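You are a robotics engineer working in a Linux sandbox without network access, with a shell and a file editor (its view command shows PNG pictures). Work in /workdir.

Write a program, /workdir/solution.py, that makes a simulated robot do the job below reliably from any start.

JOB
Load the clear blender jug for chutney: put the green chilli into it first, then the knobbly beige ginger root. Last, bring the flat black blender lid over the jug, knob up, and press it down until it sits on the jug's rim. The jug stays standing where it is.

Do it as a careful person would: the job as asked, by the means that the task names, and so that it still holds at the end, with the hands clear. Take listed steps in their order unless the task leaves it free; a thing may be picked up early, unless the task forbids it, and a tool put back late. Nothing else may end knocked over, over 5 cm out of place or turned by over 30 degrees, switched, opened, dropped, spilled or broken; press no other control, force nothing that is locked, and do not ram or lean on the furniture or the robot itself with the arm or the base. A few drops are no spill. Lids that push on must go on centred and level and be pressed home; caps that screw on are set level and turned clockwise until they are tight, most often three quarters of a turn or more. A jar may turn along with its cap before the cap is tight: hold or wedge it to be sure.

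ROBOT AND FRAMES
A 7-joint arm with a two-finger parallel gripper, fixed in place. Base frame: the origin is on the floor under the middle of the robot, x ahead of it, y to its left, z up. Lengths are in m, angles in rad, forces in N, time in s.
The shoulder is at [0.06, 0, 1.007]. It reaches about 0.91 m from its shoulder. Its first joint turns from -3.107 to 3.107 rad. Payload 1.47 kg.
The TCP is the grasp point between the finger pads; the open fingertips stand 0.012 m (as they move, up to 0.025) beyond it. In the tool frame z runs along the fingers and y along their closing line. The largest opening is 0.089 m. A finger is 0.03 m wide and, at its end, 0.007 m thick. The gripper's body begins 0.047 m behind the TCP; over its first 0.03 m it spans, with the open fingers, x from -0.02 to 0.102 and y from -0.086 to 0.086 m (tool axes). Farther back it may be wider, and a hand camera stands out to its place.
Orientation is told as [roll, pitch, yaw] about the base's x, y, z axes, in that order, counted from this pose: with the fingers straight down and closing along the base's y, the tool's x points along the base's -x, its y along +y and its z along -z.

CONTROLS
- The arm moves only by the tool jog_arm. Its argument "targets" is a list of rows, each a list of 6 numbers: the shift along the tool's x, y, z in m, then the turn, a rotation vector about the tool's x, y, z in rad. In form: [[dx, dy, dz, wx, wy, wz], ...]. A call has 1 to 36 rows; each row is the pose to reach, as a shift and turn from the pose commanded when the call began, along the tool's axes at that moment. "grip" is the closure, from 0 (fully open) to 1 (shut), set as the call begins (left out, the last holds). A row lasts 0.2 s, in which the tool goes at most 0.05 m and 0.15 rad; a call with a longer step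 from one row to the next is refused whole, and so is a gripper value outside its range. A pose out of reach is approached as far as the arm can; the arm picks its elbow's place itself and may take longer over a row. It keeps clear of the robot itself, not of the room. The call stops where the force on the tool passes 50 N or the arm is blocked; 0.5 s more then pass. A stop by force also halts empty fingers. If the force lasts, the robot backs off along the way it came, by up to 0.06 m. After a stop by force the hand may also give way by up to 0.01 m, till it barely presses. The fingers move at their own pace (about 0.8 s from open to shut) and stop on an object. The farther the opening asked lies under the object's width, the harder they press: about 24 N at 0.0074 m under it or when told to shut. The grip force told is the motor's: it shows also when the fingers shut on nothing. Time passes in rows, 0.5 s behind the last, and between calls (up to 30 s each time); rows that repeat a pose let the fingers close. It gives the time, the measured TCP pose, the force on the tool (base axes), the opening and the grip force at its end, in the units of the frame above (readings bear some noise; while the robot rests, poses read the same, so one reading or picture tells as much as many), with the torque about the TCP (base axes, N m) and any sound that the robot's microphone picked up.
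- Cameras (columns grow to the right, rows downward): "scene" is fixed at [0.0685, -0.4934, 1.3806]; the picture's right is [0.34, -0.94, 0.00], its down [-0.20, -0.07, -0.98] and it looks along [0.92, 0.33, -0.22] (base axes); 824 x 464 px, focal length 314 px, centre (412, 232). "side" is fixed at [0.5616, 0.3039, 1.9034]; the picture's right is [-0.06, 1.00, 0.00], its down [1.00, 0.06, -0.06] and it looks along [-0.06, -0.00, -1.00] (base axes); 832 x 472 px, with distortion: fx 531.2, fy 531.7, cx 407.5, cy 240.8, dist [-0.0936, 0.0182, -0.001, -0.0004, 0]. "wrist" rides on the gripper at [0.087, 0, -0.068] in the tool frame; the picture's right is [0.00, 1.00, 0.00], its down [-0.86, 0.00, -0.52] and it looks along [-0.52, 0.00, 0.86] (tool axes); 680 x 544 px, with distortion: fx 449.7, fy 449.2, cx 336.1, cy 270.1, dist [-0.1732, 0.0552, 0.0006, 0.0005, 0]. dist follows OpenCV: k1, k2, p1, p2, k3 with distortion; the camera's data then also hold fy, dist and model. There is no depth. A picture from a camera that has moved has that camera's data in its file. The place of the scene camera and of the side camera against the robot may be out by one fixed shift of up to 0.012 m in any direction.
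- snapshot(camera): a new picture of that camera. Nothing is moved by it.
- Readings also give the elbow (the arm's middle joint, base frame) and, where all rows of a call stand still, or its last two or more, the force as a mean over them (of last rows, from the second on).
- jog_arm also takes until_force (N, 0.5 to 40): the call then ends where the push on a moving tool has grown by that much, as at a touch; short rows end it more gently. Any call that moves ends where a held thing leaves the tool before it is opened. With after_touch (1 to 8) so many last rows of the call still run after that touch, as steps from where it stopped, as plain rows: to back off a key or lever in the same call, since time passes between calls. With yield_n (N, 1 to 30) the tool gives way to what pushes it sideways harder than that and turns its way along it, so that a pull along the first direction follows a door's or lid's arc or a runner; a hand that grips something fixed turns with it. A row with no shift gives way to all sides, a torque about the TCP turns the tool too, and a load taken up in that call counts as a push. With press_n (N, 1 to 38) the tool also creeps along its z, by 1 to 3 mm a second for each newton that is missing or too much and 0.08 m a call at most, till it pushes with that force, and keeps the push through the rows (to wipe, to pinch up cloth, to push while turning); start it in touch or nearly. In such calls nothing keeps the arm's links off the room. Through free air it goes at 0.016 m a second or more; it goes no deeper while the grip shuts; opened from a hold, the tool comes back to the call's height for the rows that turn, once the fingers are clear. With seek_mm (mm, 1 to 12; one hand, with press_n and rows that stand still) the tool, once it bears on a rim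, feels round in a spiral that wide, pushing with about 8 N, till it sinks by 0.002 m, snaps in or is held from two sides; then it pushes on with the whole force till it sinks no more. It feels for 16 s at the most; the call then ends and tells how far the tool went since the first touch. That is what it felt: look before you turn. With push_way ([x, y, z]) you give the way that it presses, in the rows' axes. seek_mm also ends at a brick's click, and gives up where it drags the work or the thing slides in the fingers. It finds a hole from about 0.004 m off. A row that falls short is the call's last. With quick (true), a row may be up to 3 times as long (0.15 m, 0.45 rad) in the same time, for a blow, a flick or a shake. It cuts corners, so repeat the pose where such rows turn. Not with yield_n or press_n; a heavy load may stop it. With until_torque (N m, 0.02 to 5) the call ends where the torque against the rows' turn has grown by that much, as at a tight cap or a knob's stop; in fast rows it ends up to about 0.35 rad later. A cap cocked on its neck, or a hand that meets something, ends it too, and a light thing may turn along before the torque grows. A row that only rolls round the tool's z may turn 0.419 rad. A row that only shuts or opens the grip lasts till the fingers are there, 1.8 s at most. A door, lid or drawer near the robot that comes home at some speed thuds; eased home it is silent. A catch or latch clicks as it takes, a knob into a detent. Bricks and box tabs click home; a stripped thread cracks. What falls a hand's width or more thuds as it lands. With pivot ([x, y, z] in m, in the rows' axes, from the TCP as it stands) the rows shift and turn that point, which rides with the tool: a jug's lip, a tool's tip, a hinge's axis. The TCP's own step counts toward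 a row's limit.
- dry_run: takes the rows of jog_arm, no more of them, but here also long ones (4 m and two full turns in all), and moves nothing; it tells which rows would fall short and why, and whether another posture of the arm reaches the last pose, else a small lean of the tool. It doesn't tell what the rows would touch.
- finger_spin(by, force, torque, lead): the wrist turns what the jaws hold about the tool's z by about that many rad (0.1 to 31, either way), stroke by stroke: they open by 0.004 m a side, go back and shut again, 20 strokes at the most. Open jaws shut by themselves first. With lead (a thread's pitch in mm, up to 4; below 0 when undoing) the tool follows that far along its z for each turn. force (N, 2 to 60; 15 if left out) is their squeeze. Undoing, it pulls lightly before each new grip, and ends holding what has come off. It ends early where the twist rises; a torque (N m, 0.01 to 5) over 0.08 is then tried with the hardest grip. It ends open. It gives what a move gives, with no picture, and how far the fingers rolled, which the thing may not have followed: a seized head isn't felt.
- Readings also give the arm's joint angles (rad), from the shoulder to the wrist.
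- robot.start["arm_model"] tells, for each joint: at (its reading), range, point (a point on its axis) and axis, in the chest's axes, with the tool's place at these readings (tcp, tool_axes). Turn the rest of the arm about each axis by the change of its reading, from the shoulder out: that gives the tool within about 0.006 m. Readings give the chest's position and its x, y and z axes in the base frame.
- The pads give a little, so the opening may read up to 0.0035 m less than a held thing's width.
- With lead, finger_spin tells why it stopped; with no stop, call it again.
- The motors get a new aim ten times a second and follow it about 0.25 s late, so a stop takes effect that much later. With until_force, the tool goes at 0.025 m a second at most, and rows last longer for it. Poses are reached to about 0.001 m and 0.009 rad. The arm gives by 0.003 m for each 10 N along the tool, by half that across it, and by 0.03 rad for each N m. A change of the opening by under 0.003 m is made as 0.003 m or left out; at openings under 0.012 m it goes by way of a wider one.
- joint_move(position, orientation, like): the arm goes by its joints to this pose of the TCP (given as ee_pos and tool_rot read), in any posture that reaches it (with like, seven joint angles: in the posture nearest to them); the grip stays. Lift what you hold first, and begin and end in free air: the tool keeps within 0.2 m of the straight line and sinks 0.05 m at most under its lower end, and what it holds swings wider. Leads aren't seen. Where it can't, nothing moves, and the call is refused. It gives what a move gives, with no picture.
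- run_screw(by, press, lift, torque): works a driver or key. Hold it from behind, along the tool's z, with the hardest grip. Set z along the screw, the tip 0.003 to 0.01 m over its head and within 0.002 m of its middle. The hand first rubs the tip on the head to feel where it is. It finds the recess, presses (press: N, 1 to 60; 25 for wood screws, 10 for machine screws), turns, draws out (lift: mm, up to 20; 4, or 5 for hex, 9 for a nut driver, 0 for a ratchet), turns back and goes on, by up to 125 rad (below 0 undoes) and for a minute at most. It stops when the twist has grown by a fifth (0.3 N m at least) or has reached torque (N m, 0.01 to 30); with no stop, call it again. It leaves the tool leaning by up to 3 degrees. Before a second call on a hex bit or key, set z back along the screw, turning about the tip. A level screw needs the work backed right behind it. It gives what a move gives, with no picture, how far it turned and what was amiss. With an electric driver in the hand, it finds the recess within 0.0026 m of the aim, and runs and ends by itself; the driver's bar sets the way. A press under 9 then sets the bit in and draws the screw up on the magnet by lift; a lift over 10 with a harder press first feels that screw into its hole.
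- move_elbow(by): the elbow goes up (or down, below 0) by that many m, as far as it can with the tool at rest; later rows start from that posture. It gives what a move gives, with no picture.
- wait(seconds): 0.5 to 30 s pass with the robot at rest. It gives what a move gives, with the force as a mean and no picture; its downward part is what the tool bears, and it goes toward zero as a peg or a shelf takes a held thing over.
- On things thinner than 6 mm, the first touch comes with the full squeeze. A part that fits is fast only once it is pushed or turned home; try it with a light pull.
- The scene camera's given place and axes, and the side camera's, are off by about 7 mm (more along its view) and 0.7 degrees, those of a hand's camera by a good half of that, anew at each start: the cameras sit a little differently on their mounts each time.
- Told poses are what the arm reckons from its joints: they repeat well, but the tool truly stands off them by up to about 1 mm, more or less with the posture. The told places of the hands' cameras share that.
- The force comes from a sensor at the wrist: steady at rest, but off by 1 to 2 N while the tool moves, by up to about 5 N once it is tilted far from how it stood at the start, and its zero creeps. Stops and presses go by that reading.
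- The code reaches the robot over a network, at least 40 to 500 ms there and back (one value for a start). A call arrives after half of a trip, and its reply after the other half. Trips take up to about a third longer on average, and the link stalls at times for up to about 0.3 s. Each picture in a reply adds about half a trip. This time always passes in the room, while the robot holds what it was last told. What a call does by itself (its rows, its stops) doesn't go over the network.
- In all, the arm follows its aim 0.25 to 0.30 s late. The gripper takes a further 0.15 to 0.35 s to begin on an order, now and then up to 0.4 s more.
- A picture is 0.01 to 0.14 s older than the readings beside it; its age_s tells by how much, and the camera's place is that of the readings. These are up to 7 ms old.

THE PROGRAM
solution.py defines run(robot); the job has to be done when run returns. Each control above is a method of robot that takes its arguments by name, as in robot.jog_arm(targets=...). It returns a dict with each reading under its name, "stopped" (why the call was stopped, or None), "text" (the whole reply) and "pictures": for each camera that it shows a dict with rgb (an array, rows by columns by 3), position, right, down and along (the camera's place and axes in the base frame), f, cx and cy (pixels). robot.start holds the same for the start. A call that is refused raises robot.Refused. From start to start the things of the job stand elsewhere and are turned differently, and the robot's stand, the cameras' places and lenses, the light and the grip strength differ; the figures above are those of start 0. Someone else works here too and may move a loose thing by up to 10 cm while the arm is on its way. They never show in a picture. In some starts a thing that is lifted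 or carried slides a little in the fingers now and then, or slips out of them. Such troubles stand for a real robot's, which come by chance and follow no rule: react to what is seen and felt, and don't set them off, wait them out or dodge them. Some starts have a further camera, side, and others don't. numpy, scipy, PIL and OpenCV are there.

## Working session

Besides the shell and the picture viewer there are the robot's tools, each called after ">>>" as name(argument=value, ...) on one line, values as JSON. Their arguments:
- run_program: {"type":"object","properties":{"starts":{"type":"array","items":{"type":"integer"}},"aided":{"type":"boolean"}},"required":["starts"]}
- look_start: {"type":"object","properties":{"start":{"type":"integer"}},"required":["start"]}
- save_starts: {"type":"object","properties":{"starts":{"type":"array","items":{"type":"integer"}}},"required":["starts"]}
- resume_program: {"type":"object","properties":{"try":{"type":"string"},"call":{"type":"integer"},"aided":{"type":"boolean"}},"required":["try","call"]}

Start 0 reads:
time: 0.0
ee_pos: [0.3462, 0.1828, 1.2573]
tool_rot: [0.0, -0.002, 0.002]
force: [0.0, 0.0, 0.0]
torque: [0.0, 0.0, 0.0]
finger_gap: 0.0887
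grip_force: 0.0
joint angles: [1.045, -0.284, -0.342, 1.447, -0.103, 1.96, -2.466]
elbow: [0.0579, -0.0389, 1.3019]
chest position: [-0.0002, 0.0001, 1.007]
chest axes: [[1.0, 0.0004, 0.0], [-0.0004, 1.0, 0.0], [0.0, 0.0, 1.0]]
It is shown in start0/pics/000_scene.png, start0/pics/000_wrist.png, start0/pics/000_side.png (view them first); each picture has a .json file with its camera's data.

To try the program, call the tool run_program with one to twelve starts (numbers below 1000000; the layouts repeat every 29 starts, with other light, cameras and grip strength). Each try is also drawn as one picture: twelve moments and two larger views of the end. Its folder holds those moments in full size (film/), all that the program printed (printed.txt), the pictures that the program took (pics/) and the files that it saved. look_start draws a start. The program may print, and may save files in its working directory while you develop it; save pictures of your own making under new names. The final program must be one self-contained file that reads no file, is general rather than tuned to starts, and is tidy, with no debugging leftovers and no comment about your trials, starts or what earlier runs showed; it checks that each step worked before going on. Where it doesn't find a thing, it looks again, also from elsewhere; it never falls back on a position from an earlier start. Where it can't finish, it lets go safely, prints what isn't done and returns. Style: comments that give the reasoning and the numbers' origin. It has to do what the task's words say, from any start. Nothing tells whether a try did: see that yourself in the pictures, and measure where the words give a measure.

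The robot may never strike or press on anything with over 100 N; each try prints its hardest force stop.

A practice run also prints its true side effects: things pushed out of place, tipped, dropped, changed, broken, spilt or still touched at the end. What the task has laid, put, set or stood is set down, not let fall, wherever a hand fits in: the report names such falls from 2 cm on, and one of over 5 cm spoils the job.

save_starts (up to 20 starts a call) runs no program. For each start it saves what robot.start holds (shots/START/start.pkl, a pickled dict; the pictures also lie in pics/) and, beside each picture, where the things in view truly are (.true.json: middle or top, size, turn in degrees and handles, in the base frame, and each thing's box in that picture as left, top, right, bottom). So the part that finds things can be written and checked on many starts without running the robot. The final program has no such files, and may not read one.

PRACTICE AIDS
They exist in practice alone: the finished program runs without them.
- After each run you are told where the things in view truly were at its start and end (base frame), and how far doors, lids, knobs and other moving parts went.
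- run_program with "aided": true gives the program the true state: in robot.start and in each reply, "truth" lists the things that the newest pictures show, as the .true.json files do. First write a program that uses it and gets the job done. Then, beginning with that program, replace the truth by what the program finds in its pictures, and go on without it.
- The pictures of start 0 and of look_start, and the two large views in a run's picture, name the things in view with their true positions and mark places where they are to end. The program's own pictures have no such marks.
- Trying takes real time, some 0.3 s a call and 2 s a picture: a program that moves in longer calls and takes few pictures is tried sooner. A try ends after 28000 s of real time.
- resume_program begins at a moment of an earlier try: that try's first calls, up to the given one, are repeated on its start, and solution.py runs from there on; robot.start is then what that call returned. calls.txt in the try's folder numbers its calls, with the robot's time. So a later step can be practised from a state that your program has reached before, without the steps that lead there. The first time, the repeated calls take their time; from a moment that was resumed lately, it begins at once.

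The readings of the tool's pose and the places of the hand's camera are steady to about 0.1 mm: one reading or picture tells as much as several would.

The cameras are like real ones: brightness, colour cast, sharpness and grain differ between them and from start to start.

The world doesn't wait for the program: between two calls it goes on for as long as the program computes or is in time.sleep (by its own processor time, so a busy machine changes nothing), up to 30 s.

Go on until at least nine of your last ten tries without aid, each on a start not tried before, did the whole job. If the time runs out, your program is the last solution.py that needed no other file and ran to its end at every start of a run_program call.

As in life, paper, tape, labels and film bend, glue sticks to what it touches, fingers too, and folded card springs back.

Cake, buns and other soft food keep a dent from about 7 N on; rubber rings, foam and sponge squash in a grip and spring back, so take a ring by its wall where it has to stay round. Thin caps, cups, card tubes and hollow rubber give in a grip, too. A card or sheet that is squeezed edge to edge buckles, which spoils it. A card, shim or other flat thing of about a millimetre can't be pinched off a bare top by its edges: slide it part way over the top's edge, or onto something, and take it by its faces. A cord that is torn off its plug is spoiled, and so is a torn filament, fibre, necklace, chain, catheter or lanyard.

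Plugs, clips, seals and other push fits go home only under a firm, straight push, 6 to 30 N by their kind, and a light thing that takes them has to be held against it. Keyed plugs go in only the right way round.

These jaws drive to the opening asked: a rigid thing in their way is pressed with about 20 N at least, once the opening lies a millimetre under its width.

```bash
cd /workdir; ls -laR . | head -50; cat start0/pics/*.json; nproc; free -g; python3 -c "import cv2, numpy, scipy; print(cv2.__version__, numpy.__version__, scipy.__version__)"; pip list 2>/dev/null
```

```text
.:
total 16
drwxr-xr-x  4 agent agent 4096 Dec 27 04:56 .
drwxr-xr-x 22 root  root  4096 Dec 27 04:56 ..
drwxr-xr-x  2 agent agent 4096 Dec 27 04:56 pics
drwxr-xr-x  3 agent agent 4096 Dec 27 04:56 start0

./pics:
total 8
drwxr-xr-x 2 agent agent 4096 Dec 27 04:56 .
drwxr-xr-x 4 agent agent 4096 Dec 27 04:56 ..

./start0:
total 12
drwxr-xr-x 3 agent agent 4096 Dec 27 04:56 .
drwxr-xr-x 4 agent agent 4096 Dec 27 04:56 ..
drwxr-xr-x 2 agent agent 4096 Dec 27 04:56 pics

./start0/pics:
total 1540
drwxr-xr-x 2 agent agent   4096 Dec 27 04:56 .
drwxr-xr-x 3 agent agent   4096 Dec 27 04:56 ..
-rw-r--r-- 1 agent agent    197 Jan  1  1970 000_scene.json
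-rw-r--r-- 1 agent agent 447683 Jan  1  1970 000_scene.png
-rw-r--r-- 1 agent agent    277 Jan  1  1970 000_side.json
-rw-r--r-- 1 agent agent 539060 Jan  1  1970 000_side.png
-rw-r--r-- 1 agent agent    272 Jan  1  1970 000_wrist.json
-rw-r--r-- 1 agent agent 561421 Jan  1  1970 000_wrist.png
{"position": [0.0685, -0.4934, 1.3806], "right": [0.3377, -0.9412, 0.0], "down": [-0.205, -0.0736, -0.976], "along": [0.9186, 0.3296, -0.2178], "f": 313.9, "cx": 412.0, "cy": 232.0, "age_s": 0.026}{"position": [0.5616, 0.3039, 1.9034], "right": [-0.0586, 0.9983, 0.0], "down": [0.9967, 0.0585, -0.0567], "along": [-0.0566, -0.0033, -0.9984], "f": 531.2, "cx": 407.5, "cy": 240.8, "fy": 531.7, "dist": [-0.0936, 0.0182, -0.001, -0.0004, 0], "model": "radial", "age_s": 0.046}{"position": [0.259, 0.1827, 1.3254], "right": [-0.0016, 1.0, 0.0019], "down": [0.8552, 0.0004, 0.5184], "along": [0.5184, 0.0024, -0.8552], "f": 449.7, "cx": 336.1, "cy": 270.1, "fy": 449.2, "dist": [-0.1732, 0.0552, 0.0006, 0.0005, 0], "model": "radial", "age_s": 0.018}2
               total        used        free      shared  buff/cache   available
Mem:               3           0           3           0           0           3
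Swap:              0           0           0
4.12.0 2.3.5 1.16.1
```

View /workdir/start0/pics/000_scene.png

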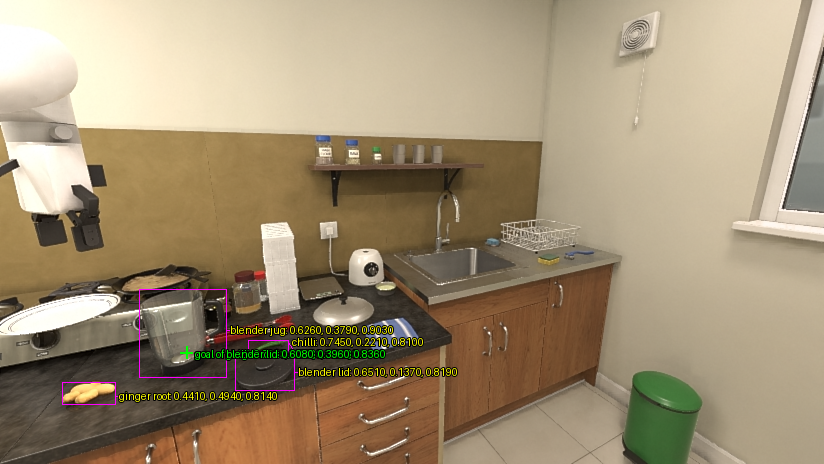

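View /workdir/start0/pics/000_wrist.png

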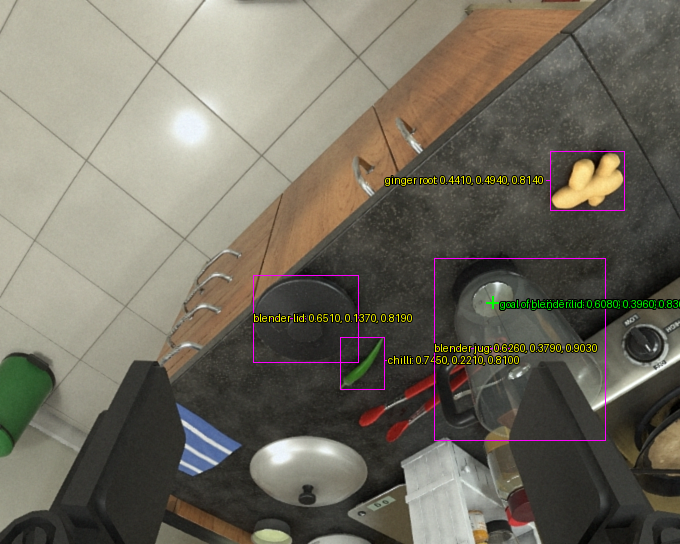

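View /workdir/start0/pics/000_side.png

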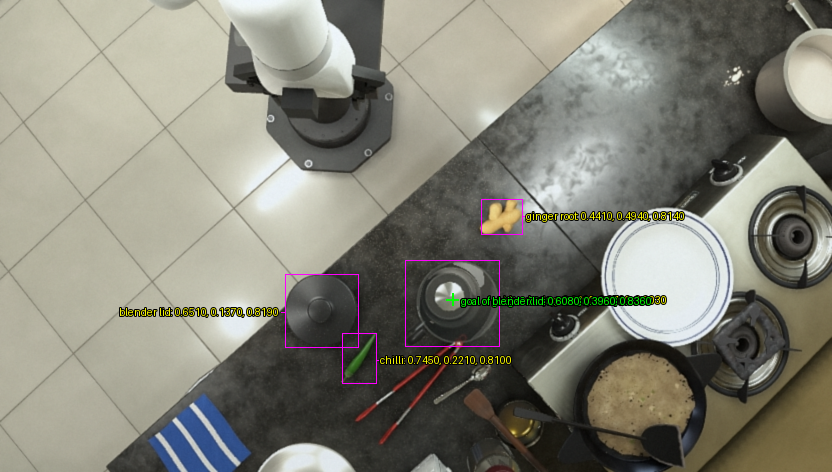

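>>> save_starts(starts=[0,1,2,3,4,5,6,7,8,9,10,11,12,13,14,15,16,17,18,19])

```text
shots/0: start.pkl, pics/000_scene.true.json, pics/000_wrist.true.json, pics/000_side.true.json
shots/1: start.pkl, pics/000_scene.true.json, pics/000_wrist.true.json, pics/000_side.true.json
shots/2: start.pkl, pics/000_scene.true.json, pics/000_wrist.true.json, pics/000_side.true.json
shots/3: start.pkl, pics/000_scene.true.json, pics/000_wrist.true.json, pics/000_side.true.json
shots/4: start.pkl, pics/000_scene.true.json, pics/000_wrist.true.json, pics/000_side.true.json
shots/5: start.pkl, pics/000_scene.true.json, pics/000_wrist.true.json, pics/000_side.true.json
shots/6: start.pkl, pics/000_scene.true.json, pics/000_wrist.true.json, pics/000_side.true.json
shots/7: start.pkl, pics/000_scene.true.json, pics/000_wrist.true.json, pics/000_side.true.json
shots/8: start.pkl, pics/000_scene.true.json, pics/000_wrist.true.json, pics/000_side.true.json
shots/9: start.pkl, pics/000_scene.true.json, pics/000_wrist.true.json, pics/000_side.true.json
shots/10: start.pkl, pics/000_scene.true.json, pics/000_wrist.true.json, pics/000_side.true.json
shots/11: start.pkl, pics/000_scene.true.json, pics/000_wrist.true.json, pics/000_side.true.json
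shots/12: start.pkl, pics/000_scene.true.json, pics/000_wrist.true.json, pics/000_side.true.json
shots/13: start.pkl, pics/000_scene.true.json, pics/000_wrist.true.json, pics/000_side.true.json
shots/14: start.pkl, pics/000_scene.true.json, pics/000_wrist.true.json, pics/000_side.true.json
shots/15: start.pkl, pics/000_scene.true.json, pics/000_wrist.true.json, pics/000_side.true.json
shots/16: start.pkl, pics/000_scene.true.json, pics/000_wrist.true.json, pics/000_side.true.json
shots/17: start.pkl, pics/000_scene.true.json, pics/000_wrist.true.json, pics/000_side.true.json
shots/18: start.pkl, pics/000_scene.true.json, pics/000_wrist.true.json, pics/000_side.true.json
shots/19: start.pkl, pics/000_scene.true.json, pics/000_wrist.true.json, pics/000_side.true.json
```

```bash
cd /workdir; cat shots/0/pics/000_wrist.true.json; echo; python3 -c "
import pickle
d=pickle.load(open('shots/0/start.pkl','rb'))
for k,v in d.items():
    if k=='pictures':
        for c,p in v.items(): print(c,{a:(b if a!='rgb' else b.shape) for a,b in p.items()})
    else: print(k,':',v)
"; ls shots/*/pics | head -30
```

```text
{"time_s": 0.0, "things": [{"name": "chilli", "centre": [0.745, 0.221, 0.81], "size": [0.123, 0.018, 0.02], "yaw": -31.0, "tilt": 0, "foot_top_z": [0.8, 0.82], "box": [340, 337, 384, 389]}, {"name": "blender jug", "centre": [0.626, 0.379, 0.903], "size": [0.19, 0.136, 0.205], "yaw": -45.0, "tilt": 0, "foot_top_z": [0.8, 1.005], "handles": [[0.684, 0.32, 0.927]], "box": [434, 258, 605, 440]}, {"name": "ginger root", "centre": [0.441, 0.494, 0.814], "size": [0.093, 0.066, 0.028], "yaw": 120.0, "tilt": 0, "foot_top_z": [0.8, 0.828], "box": [550, 151, 624, 210]}, {"name": "blender lid", "centre": [0.651, 0.137, 0.819], "size": [0.148, 0.144, 0.039], "yaw": 133.0, "tilt": 0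, "foot_top_z": [0.8, 0.839], "handles": [[0.651, 0.137, 0.833]], "box": [253, 275, 358, 362]}]}
stopped : None
text : time: 0.0
ee_pos: [0.3462, 0.1828, 1.2573]
tool_rot: [0.0, -0.002, 0.002]
force: [0.0, 0.0, 0.0]
torque: [0.0, 0.0, 0.0]
finger_gap: 0.0887
grip_force: 0.0
joint angles: [1.045, -0.284, -0.342, 1.447, -0.103, 1.96, -2.466]
elbow: [0.0579, -0.0389, 1.3019]
chest position: [-0.0002, 0.0001, 1.007]
chest axes: [[1.0, 0.0004, 0.0], [-0.0004, 1.0, 0.0], [0.0, 0.0, 1.0]]
time : 0.0
ee_pos : [0.3462, 0.1828, 1.2573]
tool_rot : [0.0, -0.002, 0.002]
force : [0.0, 0.0, 0.0]
torque : [0.0, 0.0, 0.0]
finger_gap : 0.0887
grip_force : 0.0
joint angles : [1.045, -0.284, -0.342, 1.447, -0.103, 1.96, -2.466]
elbow : [0.0579, -0.0389, 1.3019]
chest position : [-0.0002, 0.0001, 1.007]
chest axes : [[1.0, 0.0004, 0.0], [-0.0004, 1.0, 0.0], [0.0, 0.0, 1.0]]
scene {'position': array([ 0.0685, -0.4934,  1.3806]), 'right': array([ 0.3377, -0.9412,  0.    ]), 'down': array([-0.205 , -0.0736, -0.976 ]), 'along': array([ 0.9186,  0.3296, -0.2178]), 'f': 313.9, 'cx': 412.0, 'cy': 232.0, 'age_s': 0.026, 'rgb': (464, 824, 3)}
wrist {'position': array([0.259 , 0.1827, 1.3254]), 'right': array([-0.0016,  1.    ,  0.0019]), 'down': array([8.552e-01, 4.000e-04, 5.184e-01]), 'along': array([ 0.5184,  0.0024, -0.8552]), 'f': 449.7, 'cx': 336.1, 'cy': 270.1, 'fy': 449.2, 'dist': array([-0.1732,  0.0552,  0.0006,  0.0005,  0.    ]), 'model': 'radial', 'age_s': 0.018, 'rgb': (544, 680, 3)}
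side {'position': array([0.5616, 0.3039, 1.9034]), 'right': array([-0.0586,  0.9983,  0.    ]), 'down': array([ 0.9967,  0.0585, -0.0567]), 'along': array([-0.0566, -0.0033, -0.9984]), 'f': 531.2, 'cx': 407.5, 'cy': 240.8, 'fy': 531.7, 'dist': array([-0.0936,  0.0182, -0.001 , -0.0004,  0.    ]), 'model': 'radial', 'age_s': 0.046, 'rgb': (472, 832, 3)}
arm_model : {'at': [1.04528, -0.28449, -0.34208, 1.4467, -0.10263, 1.96035, -2.46598], 'range': [[-3.05433, 3.05433], [-2.02458, 2.05949], [-3.05433, 3.05433], [-0.05236, 3.15905], [-3.05433, 3.05433], [-1.65806, 3.10669], [-3.05433, 3.05433]], 'point': [[0.06, 0.0, 0.0], [0.06, 0.0, 0.0], [0.0187, -0.0711, 0.2812], [0.0578, -0.0389, 0.2951], [0.2866, 0.1349, 0.4969], [0.2866, 0.1349, 0.4969], [0.346, 0.1826, 0.4001]], 'axis': [[0.0, 0.0, 1.0], [-0.8651, 0.5016, 0.0], [-0.1408, -0.2428, 0.9598], [-0.6535, 0.7511, 0.0941], [0.7206, 0.5792, 0.3812], [-0.6263, 0.7796, -0.0005], [0.0016, 0.0006, -1.0]], 'slides': [False, False, False, False, False, False, False], 'tcp': [0.3463, 0.1826, 0.2503], 'tool_axes': [[-1.0, -0.0012, -0.0016], [-0.0012, 1.0, 0.0006], [0.0016, 0.0006, -1.0]]}
shots/0/pics:
000_scene.json
000_scene.png
000_scene.true.json
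000_side.json
000_side.png
000_side.true.json
000_wrist.json
000_wrist.png
000_wrist.true.json

shots/1/pics:
000_scene.json
000_scene.png
000_scene.true.json
000_side.json
000_side.png
000_side.true.json
000_wrist.json
000_wrist.png
000_wrist.true.json

shots/10/pics:
000_scene.json
000_scene.png
000_scene.true.json
000_side.json
000_side.png
000_side.true.json
000_wrist.json
```

>>> save_starts(starts=[20,21,22,23,24,25,26,27,28,29,30,31,32,33,34,35,36,37,38,39])

```text
shots/20: start.pkl, pics/000_scene.true.json, pics/000_wrist.true.json, pics/000_side.true.json
shots/21: start.pkl, pics/000_scene.true.json, pics/000_wrist.true.json, pics/000_side.true.json
shots/22: start.pkl, pics/000_scene.true.json, pics/000_wrist.true.json, pics/000_side.true.json
shots/23: start.pkl, pics/000_scene.true.json, pics/000_wrist.true.json, pics/000_side.true.json
shots/24: start.pkl, pics/000_scene.true.json, pics/000_wrist.true.json, pics/000_side.true.json
shots/25: start.pkl, pics/000_scene.true.json, pics/000_wrist.true.json, pics/000_side.true.json
shots/26: start.pkl, pics/000_scene.true.json, pics/000_wrist.true.json, pics/000_side.true.json
shots/27: start.pkl, pics/000_scene.true.json, pics/000_wrist.true.json, pics/000_side.true.json
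shots/28: start.pkl, pics/000_scene.true.json, pics/000_wrist.true.json, pics/000_side.true.json
shots/29: start.pkl, pics/000_scene.true.json, pics/000_wrist.true.json, pics/000_side.true.json
shots/30: start.pkl, pics/000_scene.true.json, pics/000_wrist.true.json, pics/000_side.true.json
shots/31: start.pkl, pics/000_scene.true.json, pics/000_wrist.true.json, pics/000_side.true.json
shots/32: start.pkl, pics/000_scene.true.json, pics/000_wrist.true.json, pics/000_side.true.json
shots/33: start.pkl, pics/000_scene.true.json, pics/000_wrist.true.json, pics/000_side.true.json
shots/34: start.pkl, pics/000_scene.true.json, pics/000_wrist.true.json, pics/000_side.true.json
shots/35: start.pkl, pics/000_scene.true.json, pics/000_wrist.true.json, pics/000_side.true.json
shots/36: start.pkl, pics/000_scene.true.json, pics/000_wrist.true.json, pics/000_side.true.json
shots/37: start.pkl, pics/000_scene.true.json, pics/000_wrist.true.json, pics/000_side.true.json
shots/38: start.pkl, pics/000_scene.true.json, pics/000_wrist.true.json, pics/000_side.true.json
shots/39: start.pkl, pics/000_scene.true.json, pics/000_wrist.true.json, pics/000_side.true.json
```

```bash
cd /workdir; cat > summ.py <<'E'
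import pickle, json, glob, os
import numpy as np
for s in range(40):
    d=pickle.load(open(f'shots/{s}/start.pkl','rb'))
    th={}
    seen={}
    for c in d['pictures']:
        for t in json.load(open(f'shots/{s}/pics/000_{c}.true.json'))['things']:
            th[t['name']]=t; seen.setdefault(t['name'],[]).append(c[:2])
    print(s, d['ee_pos'], d['tool_rot'], 'chest',d['chest position'], list(d['pictures']), d['pictures']['wrist']['rgb'].shape, d['pictures']['wrist']['f'])
    for n,t in sorted(th.items()):
        print('     ',n,t['centre'],t['size'],t['yaw'],t['foot_top_z'],t.get('handles'),seen[n])
E
python3 summ.py
```

```text
0 [0.3462, 0.1828, 1.2573] [0.0, -0.002, 0.002] chest [-0.0002, 0.0001, 1.007] ['scene', 'wrist', 'side'] (544, 680, 3) 449.7
      blender jug [0.626, 0.379, 0.903] [0.19, 0.136, 0.205] -45.0 [0.8, 1.005] [[0.684, 0.32, 0.927]] ['sc', 'wr', 'si']
      blender lid [0.651, 0.137, 0.819] [0.148, 0.144, 0.039] 133.0 [0.8, 0.839] [[0.651, 0.137, 0.833]] ['sc', 'wr', 'si']
      chilli [0.745, 0.221, 0.81] [0.123, 0.018, 0.02] -31.0 [0.8, 0.82] None ['sc', 'wr', 'si']
      ginger root [0.441, 0.494, 0.814] [0.093, 0.066, 0.028] 120.0 [0.8, 0.828] None ['sc', 'wr', 'si']
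1 [0.3202, 0.0042, 1.3016] [0.002, 0.0, 0.0] chest [0.0002, 0.0, 1.0069] ['scene', 'wrist', 'side'] (544, 680, 3) 449.7
      blender jug [0.626, 0.308, 0.903] [0.19, 0.136, 0.205] -45.0 [0.8, 1.005] [[0.684, 0.249, 0.927]] ['sc', 'wr', 'si']
      blender lid [0.74, 0.07, 0.819] [0.148, 0.144, 0.039] 136.0 [0.8, 0.839] [[0.74, 0.07, 0.833]] ['sc', 'wr', 'si']
      chilli [0.471, 0.412, 0.81] [0.123, 0.018, 0.02] 110.0 [0.8, 0.82] None ['sc', 'wr', 'si']
      ginger root [0.209, 0.479, 0.814] [0.093, 0.066, 0.028] -54.0 [0.8, 0.828] None ['sc', 'wr', 'si']
2 [0.1966, 0.419, 1.1963] [0.0, 0.0, 0.0] chest [0.0001, 0.0, 1.0069] ['scene', 'wrist', 'side'] (544, 680, 3) 449.7
      blender jug [0.563, 0.395, 0.903] [0.19, 0.136, 0.205] -47.0 [0.8, 1.005] [[0.62, 0.334, 0.927]] ['sc', 'wr', 'si']
      blender lid [0.713, 0.141, 0.819] [0.148, 0.144, 0.039] -160.0 [0.8, 0.839] [[0.713, 0.141, 0.833]] ['sc', 'wr', 'si']
      chilli [0.565, 0.204, 0.81] [0.123, 0.018, 0.02] -151.0 [0.8, 0.82] None ['sc', 'wr', 'si']
      ginger root [0.3, 0.508, 0.814] [0.093, 0.066, 0.028] -71.0 [0.8, 0.828] None ['sc', 'wr', 'si']
3 [0.086, 0.3083, 1.2498] [-0.002, 0.0, -0.003] chest [-0.0, -0.0002, 1.0069] ['scene', 'wrist', 'side'] (544, 680, 3) 449.7
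      blender jug [0.447, 0.398, 0.903] [0.19, 0.136, 0.205] 133.0 [0.8, 1.005] [[0.391, 0.459, 0.927]] ['sc', 'wr', 'si']
      blender lid [0.633, 0.117, 0.819] [0.148, 0.144, 0.039] -48.0 [0.8, 0.839] [[0.633, 0.117, 0.833]] ['sc', 'wr', 'si']
      chilli [0.619, 0.282, 0.81] [0.123, 0.018, 0.02] 143.0 [0.8, 0.82] None ['sc', 'wr', 'si']
      ginger root [0.314, 0.58, 0.814] [0.093, 0.066, 0.028] 141.0 [0.8, 0.828] None ['sc', 'wr', 'si']
4 [0.404, 0.2257, 1.2362] [0.0, 0.002, 0.0] chest [-0.0001, -0.0, 1.007] ['scene', 'wrist', 'side'] (544, 680, 3) 449.7
      blender jug [0.555, 0.308, 0.903] [0.19, 0.136, 0.205] -45.0 [0.8, 1.005] [[0.614, 0.249, 0.927]] ['sc', 'wr', 'si']
      blender lid [0.679, 0.021, 0.819] [0.148, 0.144, 0.039] 111.0 [0.8, 0.839] [[0.679, 0.021, 0.833]] ['sc', 'wr', 'si']
      chilli [0.416, 0.2, 0.81] [0.123, 0.018, 0.02] 146.0 [0.8, 0.82] None ['sc', 'wr', 'si']
      ginger root [0.29, 0.393, 0.814] [0.093, 0.066, 0.028] 119.0 [0.8, 0.828] None ['sc', 'wr', 'si']
5 [0.2954, 0.124, 1.262] [0.0, 0.0, 0.0] chest [-0.0001, -0.0002, 1.007] ['scene', 'wrist', 'side'] (544, 680, 3) 449.7
      blender jug [0.403, 0.462, 0.903] [0.19, 0.136, 0.205] 134.0 [0.8, 1.005] [[0.345, 0.521, 0.927]] ['sc', 'wr', 'si']
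      blender lid [0.648, 0.023, 0.819] [0.148, 0.144, 0.039] 92.0 [0.8, 0.839] [[0.648, 0.023, 0.833]] ['sc', 'wr', 'si']
      chilli [0.409, 0.226, 0.81] [0.123, 0.018, 0.02] -8.0 [0.8, 0.82] None ['sc', 'wr', 'si']
      ginger root [0.271, 0.354, 0.814] [0.093, 0.066, 0.028] -85.0 [0.8, 0.828] None ['sc', 'wr', 'si']
6 [0.4226, 0.188, 1.2561] [0.0, 0.0, 0.001] chest [0.0, -0.0001, 1.0069] ['scene', 'wrist', 'side'] (544, 680, 3) 449.7
      blender jug [0.577, 0.267, 0.903] [0.19, 0.136, 0.205] -48.0 [0.8, 1.005] [[0.633, 0.205, 0.927]] ['sc', 'wr', 'si']
      blender lid [0.652, 0.03, 0.819] [0.148, 0.144, 0.039] 158.0 [0.8, 0.839] [[0.652, 0.03, 0.833]] ['sc', 'wr', 'si']
      chilli [0.423, 0.19, 0.81] [0.123, 0.018, 0.02] 143.0 [0.8, 0.82] None ['sc', 'wr', 'si']
      ginger root [0.454, 0.424, 0.814] [0.093, 0.066, 0.028] -83.0 [0.8, 0.828] None ['sc', 'wr', 'si']
7 [0.0925, 0.3067, 1.2531] [0.0, 0.0, 0.0] chest [0.0, -0.0, 1.0068] ['scene', 'wrist', 'side'] (544, 680, 3) 449.7
      blender jug [0.59, 0.343, 0.903] [0.19, 0.136, 0.205] -45.0 [0.8, 1.005] [[0.649, 0.285, 0.927]] ['sc', 'wr', 'si']
      blender lid [0.667, 0.083, 0.819] [0.148, 0.144, 0.039] 165.0 [0.8, 0.839] [[0.667, 0.083, 0.833]] ['sc', 'wr', 'si']
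      chilli [0.462, 0.26, 0.81] [0.123, 0.018, 0.02] 139.0 [0.8, 0.82] None ['sc', 'wr', 'si']
      ginger root [0.35, 0.649, 0.814] [0.093, 0.066, 0.028] -160.0 [0.8, 0.828] None ['sc', 'wr', 'si']
8 [0.1638, 0.2755, 1.2937] [0.0, 0.0, 0.002] chest [0.0001, 0.0, 1.0069] ['scene', 'wrist', 'side'] (544, 680, 3) 449.7
      blender jug [0.59, 0.343, 0.903] [0.19, 0.136, 0.205] -45.0 [0.8, 1.005] [[0.649, 0.285, 0.927]] ['sc', 'wr', 'si']
      blender lid [0.718, 0.038, 0.819] [0.148, 0.144, 0.039] 124.0 [0.8, 0.839] [[0.718, 0.038, 0.833]] ['sc', 'wr', 'si']
      chilli [0.395, 0.397, 0.81] [0.123, 0.018, 0.02] -61.0 [0.8, 0.82] None ['sc', 'wr', 'si']
      ginger root [0.276, 0.489, 0.814] [0.093, 0.066, 0.028] -70.0 [0.8, 0.828] None ['sc', 'wr', 'si']
9 [0.3708, 0.0015, 1.2698] [0.0, 0.0, 0.002] chest [0.0001, 0.0, 1.007] ['scene', 'wrist', 'side'] (544, 680, 3) 449.7
      blender jug [0.59, 0.343, 0.903] [0.19, 0.136, 0.205] -45.0 [0.8, 1.005] [[0.649, 0.285, 0.927]] ['sc', 'wr', 'si']
      blender lid [0.701, 0.051, 0.819] [0.148, 0.144, 0.039] -179.0 [0.8, 0.839] [[0.701, 0.051, 0.833]] ['sc', 'wr', 'si']
      chilli [0.537, 0.166, 0.81] [0.123, 0.018, 0.02] 124.0 [0.8, 0.82] None ['sc', 'wr', 'si']
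      ginger root [0.314, 0.453, 0.814] [0.093, 0.066, 0.028] 160.0 [0.8, 0.828] None ['sc', 'wr', 'si']
10 [0.1413, 0.2875, 1.3021] [0.0, 0.0, 0.002] chest [-0.0, 0.0001, 1.0069] ['scene', 'wrist', 'side'] (544, 680, 3) 449.7
      blender jug [0.555, 0.308, 0.903] [0.19, 0.136, 0.205] -45.0 [0.8, 1.005] [[0.614, 0.249, 0.927]] ['sc', 'wr', 'si']
      blender lid [0.666, 0.068, 0.819] [0.148, 0.144, 0.039] -163.0 [0.8, 0.839] [[0.666, 0.068, 0.833]] ['sc', 'wr', 'si']
      chilli [0.459, 0.146, 0.809] [0.123, 0.018, 0.02] -14.0 [0.798, 0.821] None ['sc', 'wr', 'si']
      ginger root [0.344, 0.354, 0.814] [0.093, 0.066, 0.028] 2.0 [0.8, 0.828] None ['sc', 'wr', 'si']
11 [0.3873, -0.0595, 1.2487] [0.0, 0.0, 0.0] chest [-0.0, -0.0, 1.0069] ['scene', 'wrist', 'side'] (544, 680, 3) 449.7
      blender jug [0.508, 0.331, 0.903] [0.19, 0.136, 0.205] 134.0 [0.8, 1.005] [[0.45, 0.39, 0.927]] ['sc', 'wr', 'si']
      blender lid [0.672, 0.157, 0.819] [0.148, 0.144, 0.039] 51.0 [0.8, 0.839] [[0.672, 0.157, 0.833]] ['sc', 'wr', 'si']
      chilli [0.484, 0.186, 0.81] [0.123, 0.018, 0.02] 113.0 [0.8, 0.82] None ['sc', 'wr', 'si']
      ginger root [0.278, 0.477, 0.814] [0.093, 0.066, 0.028] 143.0 [0.8, 0.828] None ['sc', 'wr', 'si']
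12 [0.3713, 0.2183, 1.248] [-0.002, 0.0, -0.002] chest [-0.0002, -0.0002, 1.007] ['scene', 'wrist', 'side'] (544, 680, 3) 449.7
      blender jug [0.555, 0.379, 0.903] [0.19, 0.136, 0.205] -45.0 [0.8, 1.005] [[0.614, 0.32, 0.927]] ['sc', 'wr', 'si']
      blender lid [0.644, 0.106, 0.819] [0.148, 0.144, 0.039] 171.0 [0.8, 0.839] [[0.644, 0.106, 0.833]] ['sc', 'wr', 'si']
      chilli [0.319, 0.393, 0.81] [0.123, 0.018, 0.02] 127.0 [0.8, 0.82] None ['sc', 'wr', 'si']
      ginger root [0.259, 0.675, 0.814] [0.093, 0.066, 0.028] -93.0 [0.8, 0.828] None ['sc', 'wr', 'si']
13 [0.092, 0.3067, 1.2823] [-0.003, -0.003, 0.0] chest [-0.0001, 0.0, 1.007] ['scene', 'wrist', 'side'] (544, 680, 3) 449.7
      blender jug [0.555, 0.379, 0.903] [0.19, 0.136, 0.205] -45.0 [0.8, 1.005] [[0.614, 0.32, 0.927]] ['sc', 'wr', 'si']
      blender lid [0.68, 0.089, 0.819] [0.148, 0.144, 0.039] 68.0 [0.8, 0.839] [[0.68, 0.089, 0.833]] ['sc', 'wr', 'si']
      chilli [0.711, 0.275, 0.81] [0.123, 0.018, 0.02] -33.0 [0.8, 0.82] None ['sc', 'wr', 'si']
      ginger root [0.224, 0.663, 0.814] [0.093, 0.066, 0.028] 170.0 [0.8, 0.828] None ['sc', 'wr', 'si']
14 [0.162, 0.2764, 1.2975] [0.0, 0.0, 0.002] chest [0.0001, -0.0, 1.0071] ['scene', 'wrist', 'side'] (544, 680, 3) 449.7
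      blender jug [0.467, 0.476, 0.903] [0.19, 0.136, 0.205] 144.0 [0.8, 1.005] [[0.399, 0.525, 0.927]] ['sc', 'wr', 'si']
      blender lid [0.67, 0.074, 0.819] [0.148, 0.144, 0.039] 41.0 [0.8, 0.839] [[0.67, 0.074, 0.833]] ['sc', 'wr', 'si']
      chilli [0.544, 0.245, 0.81] [0.123, 0.018, 0.02] -13.0 [0.8, 0.82] None ['sc', 'wr', 'si']
      ginger root [0.169, 0.521, 0.814] [0.093, 0.066, 0.028] -45.0 [0.8, 0.828] None ['sc', 'wr', 'si']
15 [0.3139, -0.0646, 1.3155] [0.002, 0.0, 0.002] chest [-0.0001, 0.0001, 1.0069] ['scene', 'wrist', 'side'] (544, 680, 3) 449.7
      blender jug [0.626, 0.308, 0.903] [0.19, 0.136, 0.205] -45.0 [0.8, 1.005] [[0.684, 0.249, 0.927]] ['sc', 'wr', 'si']
      blender lid [0.725, 0.07, 0.819] [0.148, 0.144, 0.039] -9.0 [0.8, 0.839] [[0.725, 0.07, 0.833]] ['sc', 'wr', 'si']
      chilli [0.558, 0.237, 0.81] [0.123, 0.018, 0.02] 141.0 [0.8, 0.82] None ['sc', 'wr', 'si']
      ginger root [0.377, 0.503, 0.814] [0.093, 0.066, 0.028] -86.0 [0.8, 0.828] None ['sc', 'wr', 'si']
16 [0.1486, 0.3626, 1.2165] [0.0, 0.0, 0.0] chest [0.0, 0.0001, 1.0071] ['scene', 'wrist', 'side'] (544, 680, 3) 449.7
      blender jug [0.555, 0.308, 0.903] [0.19, 0.136, 0.205] -45.0 [0.8, 1.005] [[0.614, 0.249, 0.927]] ['sc', 'wr', 'si']
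      blender lid [0.673, 0.092, 0.819] [0.148, 0.144, 0.039] -60.0 [0.8, 0.839] [[0.673, 0.092, 0.833]] ['sc', 'wr', 'si']
      chilli [0.424, 0.215, 0.81] [0.123, 0.018, 0.02] 0.0 [0.8, 0.82] None ['sc', 'wr', 'si']
      ginger root [0.241, 0.448, 0.814] [0.093, 0.066, 0.028] -35.0 [0.8, 0.828] None ['sc', 'wr', 'si']
17 [0.0551, 0.3156, 1.2691] [-0.004, 0.0, 0.0] chest [-0.0001, -0.0, 1.0071] ['scene', 'wrist', 'side'] (544, 680, 3) 449.7
      blender jug [0.482, 0.442, 0.903] [0.19, 0.136, 0.205] -134.0 [0.8, 1.005] [[0.424, 0.382, 0.927]] ['sc', 'wr', 'si']
      blender lid [0.685, 0.093, 0.819] [0.148, 0.144, 0.039] -67.0 [0.8, 0.839] [[0.685, 0.093, 0.833]] ['sc', 'wr', 'si']
      chilli [0.611, 0.32, 0.81] [0.123, 0.018, 0.02] 40.0 [0.8, 0.82] None ['sc', 'wr', 'si']
      ginger root [0.363, 0.531, 0.814] [0.093, 0.066, 0.028] 160.0 [0.8, 0.828] None ['sc', 'wr', 'si']
18 [0.1786, 0.376, 1.1959] [0.0, 0.0, 0.0] chest [-0.0001, -0.0, 1.0069] ['scene', 'wrist', 'side'] (544, 680, 3) 449.7
      blender jug [0.626, 0.308, 0.903] [0.19, 0.136, 0.205] -45.0 [0.8, 1.005] [[0.684, 0.249, 0.927]] ['sc', 'wr', 'si']
      blender lid [0.73, 0.119, 0.819] [0.148, 0.144, 0.039] -51.0 [0.8, 0.839] [[0.73, 0.119, 0.833]] ['sc', 'wr', 'si']
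      chilli [0.404, 0.336, 0.81] [0.123, 0.018, 0.02] -14.0 [0.8, 0.82] None ['sc', 'wr', 'si']
      ginger root [0.465, 0.436, 0.814] [0.093, 0.066, 0.028] -119.0 [0.8, 0.828] None ['sc', 'wr', 'si']
19 [0.3432, 0.1881, 1.261] [0.0, 0.0, 0.0] chest [0.0001, 0.0, 1.007] ['scene', 'wrist', 'side'] (544, 680, 3) 449.7
      blender jug [0.371, 0.378, 0.903] [0.19, 0.136, 0.205] -13.0 [0.8, 1.005] [[0.452, 0.359, 0.927]] ['sc', 'wr', 'si']
      blender lid [0.704, 0.006, 0.819] [0.148, 0.144, 0.039] 64.0 [0.8, 0.839] [[0.704, 0.006, 0.833]] ['sc', 'wr', 'si']
      chilli [0.497, 0.242, 0.81] [0.123, 0.018, 0.02] -125.0 [0.8, 0.82] None ['sc', 'wr', 'si']
      ginger root [0.18, 0.449, 0.814] [0.093, 0.066, 0.028] -106.0 [0.8, 0.828] None ['sc', 'wr', 'si']
20 [0.3034, 0.1037, 1.2854] [0.0, 0.0, 0.0] chest [-0.0002, -0.0, 1.0069] ['scene', 'wrist', 'side'] (544, 680, 3) 449.7
      blender jug [0.555, 0.308, 0.903] [0.19, 0.136, 0.205] -45.0 [0.8, 1.005] [[0.614, 0.249, 0.927]] ['sc', 'wr', 'si']
      blender lid [0.676, -0.028, 0.819] [0.148, 0.144, 0.039] 46.0 [0.8, 0.839] [[0.676, -0.028, 0.833]] ['sc', 'wr', 'si']
      chilli [0.486, 0.14, 0.81] [0.123, 0.018, 0.02] 158.0 [0.8, 0.82] None ['sc', 'wr', 'si']
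      ginger root [0.407, 0.441, 0.814] [0.093, 0.066, 0.028] 72.0 [0.8, 0.828] None ['sc', 'wr', 'si']
21 [0.4032, 0.2269, 1.2241] [0.0, 0.0, 0.002] chest [0.0001, 0.0, 1.0071] ['scene', 'wrist', 'side'] (544, 680, 3) 449.7
      blender jug [0.424, 0.475, 0.903] [0.19, 0.136, 0.205] 134.0 [0.8, 1.005] [[0.366, 0.534, 0.927]] ['sc', 'wr', 'si']
      blender lid [0.679, 0.102, 0.819] [0.148, 0.144, 0.039] -86.0 [0.8, 0.839] [[0.679, 0.102, 0.833]] ['sc', 'wr', 'si']
      chilli [0.418, 0.294, 0.81] [0.123, 0.018, 0.02] -86.0 [0.8, 0.82] None ['sc', 'wr', 'si']
      ginger root [0.238, 0.467, 0.814] [0.093, 0.066, 0.028] -18.0 [0.8, 0.828] None ['sc', 'wr', 'si']
22 [0.3188, 0.0329, 1.3173] [0.0, 0.0, 0.0] chest [0.0001, -0.0001, 1.0068] ['scene', 'wrist', 'side'] (544, 680, 3) 449.7
      blender jug [0.555, 0.379, 0.903] [0.19, 0.136, 0.205] -45.0 [0.8, 1.005] [[0.614, 0.32, 0.927]] ['sc', 'wr', 'si']
      blender lid [0.668, 0.101, 0.819] [0.148, 0.144, 0.039] -16.0 [0.8, 0.839] [[0.668, 0.101, 0.833]] ['sc', 'wr', 'si']
      chilli [0.462, 0.29, 0.81] [0.123, 0.018, 0.02] 165.0 [0.8, 0.82] None ['sc', 'wr', 'si']
      ginger root [0.3, 0.407, 0.814] [0.093, 0.066, 0.028] 175.0 [0.8, 0.828] None ['sc', 'wr', 'si']
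23 [0.177, 0.4277, 1.1965] [0.0, 0.0, 0.0] chest [0.0002, -0.0, 1.0072] ['scene', 'wrist', 'side'] (544, 680, 3) 449.7
      blender jug [0.388, 0.43, 0.903] [0.19, 0.136, 0.205] -100.0 [0.8, 1.005] [[0.374, 0.348, 0.927]] ['sc', 'wr', 'si']
      blender lid [0.687, 0.07, 0.819] [0.148, 0.144, 0.039] -36.0 [0.8, 0.839] [[0.687, 0.07, 0.833]] ['sc', 'wr', 'si']
      chilli [0.53, 0.272, 0.81] [0.123, 0.018, 0.02] -25.0 [0.8, 0.82] None ['sc', 'wr', 'si']
      ginger root [0.165, 0.523, 0.814] [0.093, 0.066, 0.028] -31.0 [0.8, 0.828] None ['sc', 'wr', 'si']
24 [0.0771, 0.4245, 1.1958] [-0.002, 0.0, 0.002] chest [0.0001, 0.0, 1.0069] ['scene', 'wrist', 'side'] (544, 680, 3) 449.7
      blender jug [0.516, 0.323, 0.903] [0.19, 0.136, 0.205] -5.0 [0.8, 1.005] [[0.599, 0.315, 0.927]] ['sc', 'wr', 'si']
      blender lid [0.65, 0.131, 0.819] [0.148, 0.144, 0.039] -139.0 [0.8, 0.839] [[0.65, 0.131, 0.833]] ['sc', 'wr', 'si']
      chilli [0.31, 0.376, 0.809] [0.123, 0.018, 0.02] 92.0 [0.797, 0.821] None ['sc', 'wr', 'si']
      ginger root [0.371, 0.609, 0.814] [0.093, 0.066, 0.028] 68.0 [0.8, 0.828] None ['sc', 'wr', 'si']
25 [0.3163, 0.0523, 1.284] [0.0, 0.0, 0.0] chest [-0.0, -0.0001, 1.0071] ['scene', 'wrist', 'side'] (544, 680, 3) 449.7
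      blender jug [0.495, 0.324, 0.903] [0.19, 0.136, 0.205] -50.0 [0.8, 1.005] [[0.548, 0.26, 0.927]] ['sc', 'wr', 'si']
      blender lid [0.657, 0.038, 0.819] [0.148, 0.144, 0.039] 74.0 [0.8, 0.839] [[0.657, 0.038, 0.833]] ['sc', 'wr', 'si']
      chilli [0.369, 0.252, 0.81] [0.123, 0.018, 0.02] 157.0 [0.8, 0.82] None ['sc', 'wr', 'si']
      ginger root [0.208, 0.434, 0.814] [0.093, 0.066, 0.028] 11.0 [0.8, 0.828] None ['sc', 'wr', 'si']
26 [0.3873, -0.0593, 1.2321] [-0.002, 0.0, 0.002] chest [-0.0001, -0.0001, 1.007] ['scene', 'wrist', 'side'] (544, 680, 3) 449.7
      blender jug [0.519, 0.323, 0.903] [0.19, 0.136, 0.205] -44.0 [0.8, 1.005] [[0.579, 0.265, 0.927]] ['sc', 'wr', 'si']
      blender lid [0.678, 0.015, 0.819] [0.148, 0.144, 0.039] 93.0 [0.8, 0.839] [[0.678, 0.015, 0.833]] ['sc', 'wr', 'si']
      chilli [0.373, 0.265, 0.81] [0.123, 0.018, 0.02] 156.0 [0.8, 0.82] None ['sc', 'wr', 'si']
      ginger root [0.228, 0.561, 0.814] [0.093, 0.066, 0.028] 84.0 [0.8, 0.828] None ['sc', 'wr', 'si']
27 [0.2134, 0.3022, 1.2501] [0.0, 0.0, 0.002] chest [0.0001, 0.0001, 1.007] ['scene', 'wrist', 'side'] (544, 680, 3) 449.7
      blender jug [0.555, 0.308, 0.903] [0.19, 0.136, 0.205] -45.0 [0.8, 1.005] [[0.614, 0.249, 0.927]] ['sc', 'wr', 'si']
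      blender lid [0.672, 0.062, 0.819] [0.148, 0.144, 0.039] 34.0 [0.8, 0.839] [[0.672, 0.062, 0.833]] ['sc', 'wr', 'si']
      chilli [0.501, 0.146, 0.81] [0.123, 0.018, 0.02] -136.0 [0.8, 0.82] None ['sc', 'wr', 'si']
      ginger root [0.409, 0.395, 0.814] [0.093, 0.066, 0.028] 16.0 [0.8, 0.828] None ['sc', 'wr', 'si']
28 [0.2964, 0.1208, 1.3173] [0.0, 0.0, 0.002] chest [-0.0, 0.0001, 1.007] ['scene', 'wrist', 'side'] (544, 680, 3) 449.7
      blender jug [0.59, 0.272, 0.903] [0.19, 0.136, 0.205] -45.0 [0.8, 1.005] [[0.649, 0.214, 0.927]] ['sc', 'wr', 'si']
      blender lid [0.735, -0.033, 0.819] [0.148, 0.144, 0.039] 5.0 [0.8, 0.839] [[0.735, -0.033, 0.833]] ['sc', 'wr', 'si']
      chilli [0.762, 0.163, 0.81] [0.123, 0.018, 0.02] 145.0 [0.8, 0.82] None ['sc', 'wr', 'si']
      ginger root [0.368, 0.464, 0.814] [0.093, 0.066, 0.028] 115.0 [0.8, 0.828] None ['sc', 'wr', 'si']
29 [0.1459, 0.2858, 1.2654] [0.0, 0.0, -0.003] chest [0.0, -0.0001, 1.007] ['scene', 'wrist', 'side'] (544, 680, 3) 449.7
      blender jug [0.626, 0.379, 0.903] [0.19, 0.136, 0.205] -45.0 [0.8, 1.005] [[0.684, 0.32, 0.927]] ['sc', 'wr', 'si']
      blender lid [0.651, 0.137, 0.819] [0.148, 0.144, 0.039] 133.0 [0.8, 0.839] [[0.651, 0.137, 0.833]] ['sc', 'wr', 'si']
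      chilli [0.745, 0.221, 0.81] [0.123, 0.018, 0.02] -31.0 [0.8, 0.82] None ['sc', 'wr', 'si']
      ginger root [0.441, 0.494, 0.814] [0.093, 0.066, 0.028] 120.0 [0.8, 0.828] None ['sc', 'wr', 'si']
30 [0.3036, 0.1003, 1.3042] [0.0, 0.0, 0.003] chest [-0.0, -0.0, 1.007] ['scene', 'wrist', 'side'] (544, 680, 3) 449.7
      blender jug [0.626, 0.308, 0.903] [0.19, 0.136, 0.205] -45.0 [0.8, 1.005] [[0.684, 0.249, 0.927]] ['sc', 'wr', 'si']
      blender lid [0.74, 0.07, 0.819] [0.148, 0.144, 0.039] 136.0 [0.8, 0.839] [[0.74, 0.07, 0.833]] ['sc', 'wr', 'si']
      chilli [0.471, 0.412, 0.81] [0.123, 0.018, 0.02] 110.0 [0.8, 0.82] None ['sc', 'wr', 'si']
      ginger root [0.209, 0.479, 0.814] [0.093, 0.066, 0.028] -54.0 [0.8, 0.828] None ['sc', 'wr', 'si']
31 [0.3184, -0.0352, 1.2732] [0.0, 0.0, 0.002] chest [0.0002, -0.0001, 1.0072] ['scene', 'wrist', 'side'] (544, 680, 3) 449.7
      blender jug [0.563, 0.395, 0.903] [0.19, 0.136, 0.205] -47.0 [0.8, 1.005] [[0.62, 0.335, 0.927]] ['sc', 'wr', 'si']
      blender lid [0.713, 0.142, 0.819] [0.148, 0.144, 0.039] -160.0 [0.8, 0.839] [[0.713, 0.142, 0.833]] ['sc', 'wr', 'si']
      chilli [0.565, 0.205, 0.81] [0.123, 0.018, 0.02] -151.0 [0.8, 0.82] None ['sc', 'wr', 'si']
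      ginger root [0.3, 0.508, 0.814] [0.093, 0.066, 0.028] -71.0 [0.8, 0.828] None ['sc', 'wr', 'si']
32 [0.3076, 0.2424, 1.2613] [0.0, 0.0, 0.0] chest [0.0001, -0.0001, 1.007] ['scene', 'wrist', 'side'] (544, 680, 3) 449.7
      blender jug [0.447, 0.398, 0.903] [0.19, 0.136, 0.205] 133.0 [0.8, 1.005] [[0.391, 0.459, 0.927]] ['sc', 'wr', 'si']
      blender lid [0.633, 0.117, 0.819] [0.148, 0.144, 0.039] -48.0 [0.8, 0.839] [[0.633, 0.117, 0.833]] ['sc', 'wr', 'si']
      chilli [0.619, 0.282, 0.81] [0.123, 0.018, 0.02] 143.0 [0.8, 0.82] None ['sc', 'wr', 'si']
      ginger root [0.314, 0.58, 0.814] [0.093, 0.066, 0.028] 141.0 [0.8, 0.828] None ['sc', 'wr', 'si']
33 [0.1972, 0.2536, 1.308] [0.0, 0.002, -0.004] chest [0.0002, 0.0001, 1.0072] ['scene', 'wrist', 'side'] (544, 680, 3) 449.7
      blender jug [0.555, 0.308, 0.903] [0.19, 0.136, 0.205] -45.0 [0.8, 1.005] [[0.614, 0.249, 0.927]] ['sc', 'wr', 'si']
      blender lid [0.679, 0.021, 0.819] [0.148, 0.144, 0.039] 111.0 [0.8, 0.839] [[0.679, 0.021, 0.833]] ['sc', 'wr', 'si']
      chilli [0.416, 0.199, 0.81] [0.123, 0.018, 0.02] 146.0 [0.8, 0.82] None ['sc', 'wr', 'si']
      ginger root [0.291, 0.392, 0.814] [0.093, 0.066, 0.028] 119.0 [0.8, 0.828] None ['sc', 'wr', 'si']
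34 [0.3471, 0.1807, 1.2353] [0.0, -0.002, 0.002] chest [0.0001, 0.0002, 1.0071] ['scene', 'wrist', 'side'] (544, 680, 3) 449.7
      blender jug [0.402, 0.462, 0.903] [0.19, 0.136, 0.205] 134.0 [0.8, 1.005] [[0.344, 0.522, 0.927]] ['sc', 'wr', 'si']
      blender lid [0.648, 0.023, 0.819] [0.148, 0.144, 0.039] 92.0 [0.8, 0.839] [[0.648, 0.023, 0.833]] ['sc', 'wr', 'si']
      chilli [0.409, 0.226, 0.81] [0.123, 0.018, 0.02] -8.0 [0.8, 0.82] None ['sc', 'wr', 'si']
      ginger root [0.271, 0.354, 0.814] [0.093, 0.066, 0.028] -85.0 [0.8, 0.828] None ['sc', 'wr', 'si']
35 [0.3809, 0.1078, 1.2225] [0.004, 0.002, 0.003] chest [0.0001, -0.0, 1.0069] ['scene', 'wrist', 'side'] (544, 680, 3) 449.7
      blender jug [0.577, 0.267, 0.903] [0.19, 0.136, 0.205] -48.0 [0.8, 1.005] [[0.633, 0.205, 0.927]] ['sc', 'wr', 'si']
      blender lid [0.652, 0.03, 0.819] [0.148, 0.144, 0.039] 158.0 [0.8, 0.839] [[0.652, 0.03, 0.833]] ['sc', 'wr', 'si']
      chilli [0.423, 0.19, 0.81] [0.123, 0.018, 0.02] 143.0 [0.8, 0.82] None ['sc', 'wr', 'si']
      ginger root [0.454, 0.424, 0.814] [0.093, 0.066, 0.028] -83.0 [0.8, 0.828] None ['sc', 'wr', 'si']
36 [0.2367, 0.3119, 1.2639] [0.004, 0.002, 0.0] chest [-0.0, 0.0001, 1.0071] ['scene', 'wrist', 'side'] (544, 680, 3) 449.7
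      blender jug [0.59, 0.343, 0.903] [0.19, 0.136, 0.205] -45.0 [0.8, 1.005] [[0.649, 0.285, 0.927]] ['sc', 'wr', 'si']
      blender lid [0.667, 0.083, 0.819] [0.148, 0.144, 0.039] 165.0 [0.8, 0.839] [[0.667, 0.083, 0.833]] ['sc', 'wr', 'si']
      chilli [0.462, 0.26, 0.81] [0.123, 0.018, 0.02] 139.0 [0.8, 0.82] None ['sc', 'wr', 'si']
      ginger root [0.35, 0.649, 0.814] [0.093, 0.066, 0.028] -160.0 [0.8, 0.828] None ['sc', 'wr', 'si']
37 [0.2979, 0.1189, 1.2473] [0.0, 0.002, -0.002] chest [0.0002, 0.0001, 1.0071] ['scene', 'wrist', 'side'] (544, 680, 3) 449.7
      blender jug [0.59, 0.343, 0.903] [0.19, 0.136, 0.205] -45.0 [0.8, 1.005] [[0.649, 0.284, 0.927]] ['sc', 'wr', 'si']
      blender lid [0.718, 0.037, 0.819] [0.148, 0.144, 0.039] 124.0 [0.8, 0.839] [[0.718, 0.037, 0.833]] ['sc', 'wr', 'si']
      chilli [0.395, 0.397, 0.81] [0.123, 0.018, 0.02] -61.0 [0.8, 0.82] None ['sc', 'wr', 'si']
      ginger root [0.276, 0.489, 0.814] [0.093, 0.066, 0.028] -70.0 [0.8, 0.828] None ['sc', 'wr', 'si']
38 [0.2922, 0.2591, 1.1963] [-0.002, 0.0, 0.002] chest [-0.0, -0.0001, 1.0069] ['scene', 'wrist', 'side'] (544, 680, 3) 449.7
      blender jug [0.59, 0.343, 0.903] [0.19, 0.136, 0.205] -45.0 [0.8, 1.005] [[0.649, 0.284, 0.927]] ['sc', 'wr', 'si']
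      blender lid [0.701, 0.051, 0.819] [0.148, 0.144, 0.039] -179.0 [0.8, 0.839] [[0.701, 0.051, 0.833]] ['sc', 'wr', 'si']
      chilli [0.537, 0.166, 0.81] [0.123, 0.018, 0.02] 124.0 [0.8, 0.82] None ['sc', 'wr', 'si']
      ginger root [0.315, 0.453, 0.814] [0.093, 0.066, 0.028] 160.0 [0.8, 0.828] None ['sc', 'wr', 'si']
39 [0.3206, 0.01, 1.3103] [0.0, 0.0, 0.001] chest [-0.0001, -0.0002, 1.007] ['scene', 'wrist', 'side'] (544, 680, 3) 449.7
      blender jug [0.555, 0.308, 0.903] [0.19, 0.136, 0.205] -45.0 [0.8, 1.005] [[0.614, 0.249, 0.927]] ['sc', 'wr', 'si']
      blender lid [0.666, 0.068, 0.819] [0.148, 0.144, 0.039] -163.0 [0.8, 0.839] [[0.666, 0.068, 0.833]] ['sc', 'wr', 'si']
      chilli [0.459, 0.146, 0.809] [0.123, 0.018, 0.02] -14.0 [0.798, 0.821] None ['sc', 'wr', 'si']
      ginger root [0.344, 0.354, 0.814] [0.093, 0.066, 0.028] 2.0 [0.8, 0.828] None ['sc', 'wr', 'si']
```

```bash
cd /workdir; mkdir -p v; cat > mont.py <<'E'
import pickle, sys, cv2, numpy as np
def mont(ims, cols, scale=1.0):
    h=max(i.shape[0] for i in ims); w=max(i.shape[1] for i in ims)
    rows=(len(ims)+cols-1)//cols
    M=np.zeros((rows*h,cols*w,3),np.uint8)
    for k,i in enumerate(ims):
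        M[(k//cols)*h:(k//cols)*h+i.shape[0],(k%cols)*w:(k%cols)*w+i.shape[1]]=i
    if scale!=1: M=cv2.resize(M,None,fx=scale,fy=scale,interpolation=cv2.INTER_AREA)
    return M
if __name__=='__main__':
    cam=sys.argv[1]; a,b=int(sys.argv[2]),int(sys.argv[3])
    ims=[]
    for s in range(a,b):
        d=pickle.load(open(f'shots/{s}/start.pkl','rb'))
        im=d['pictures'][cam]['rgb'][...,::-1].copy()
        cv2.putText(im,str(s),(10,40),0,1.3,(0,0,255),3)
        ims.append(im)
    cv2.imwrite(sys.argv[4],mont(ims,int(sys.argv[5]),float(sys.argv[6])))
E
python3 mont.py side 0 15 v/side_a.png 3 0.75; python3 mont.py side 15 30 v/side_b.png 3 0.75; python3 mont.py wrist 0 12 v/wr_a.png 4 0.7
```

```text
(no output)
```

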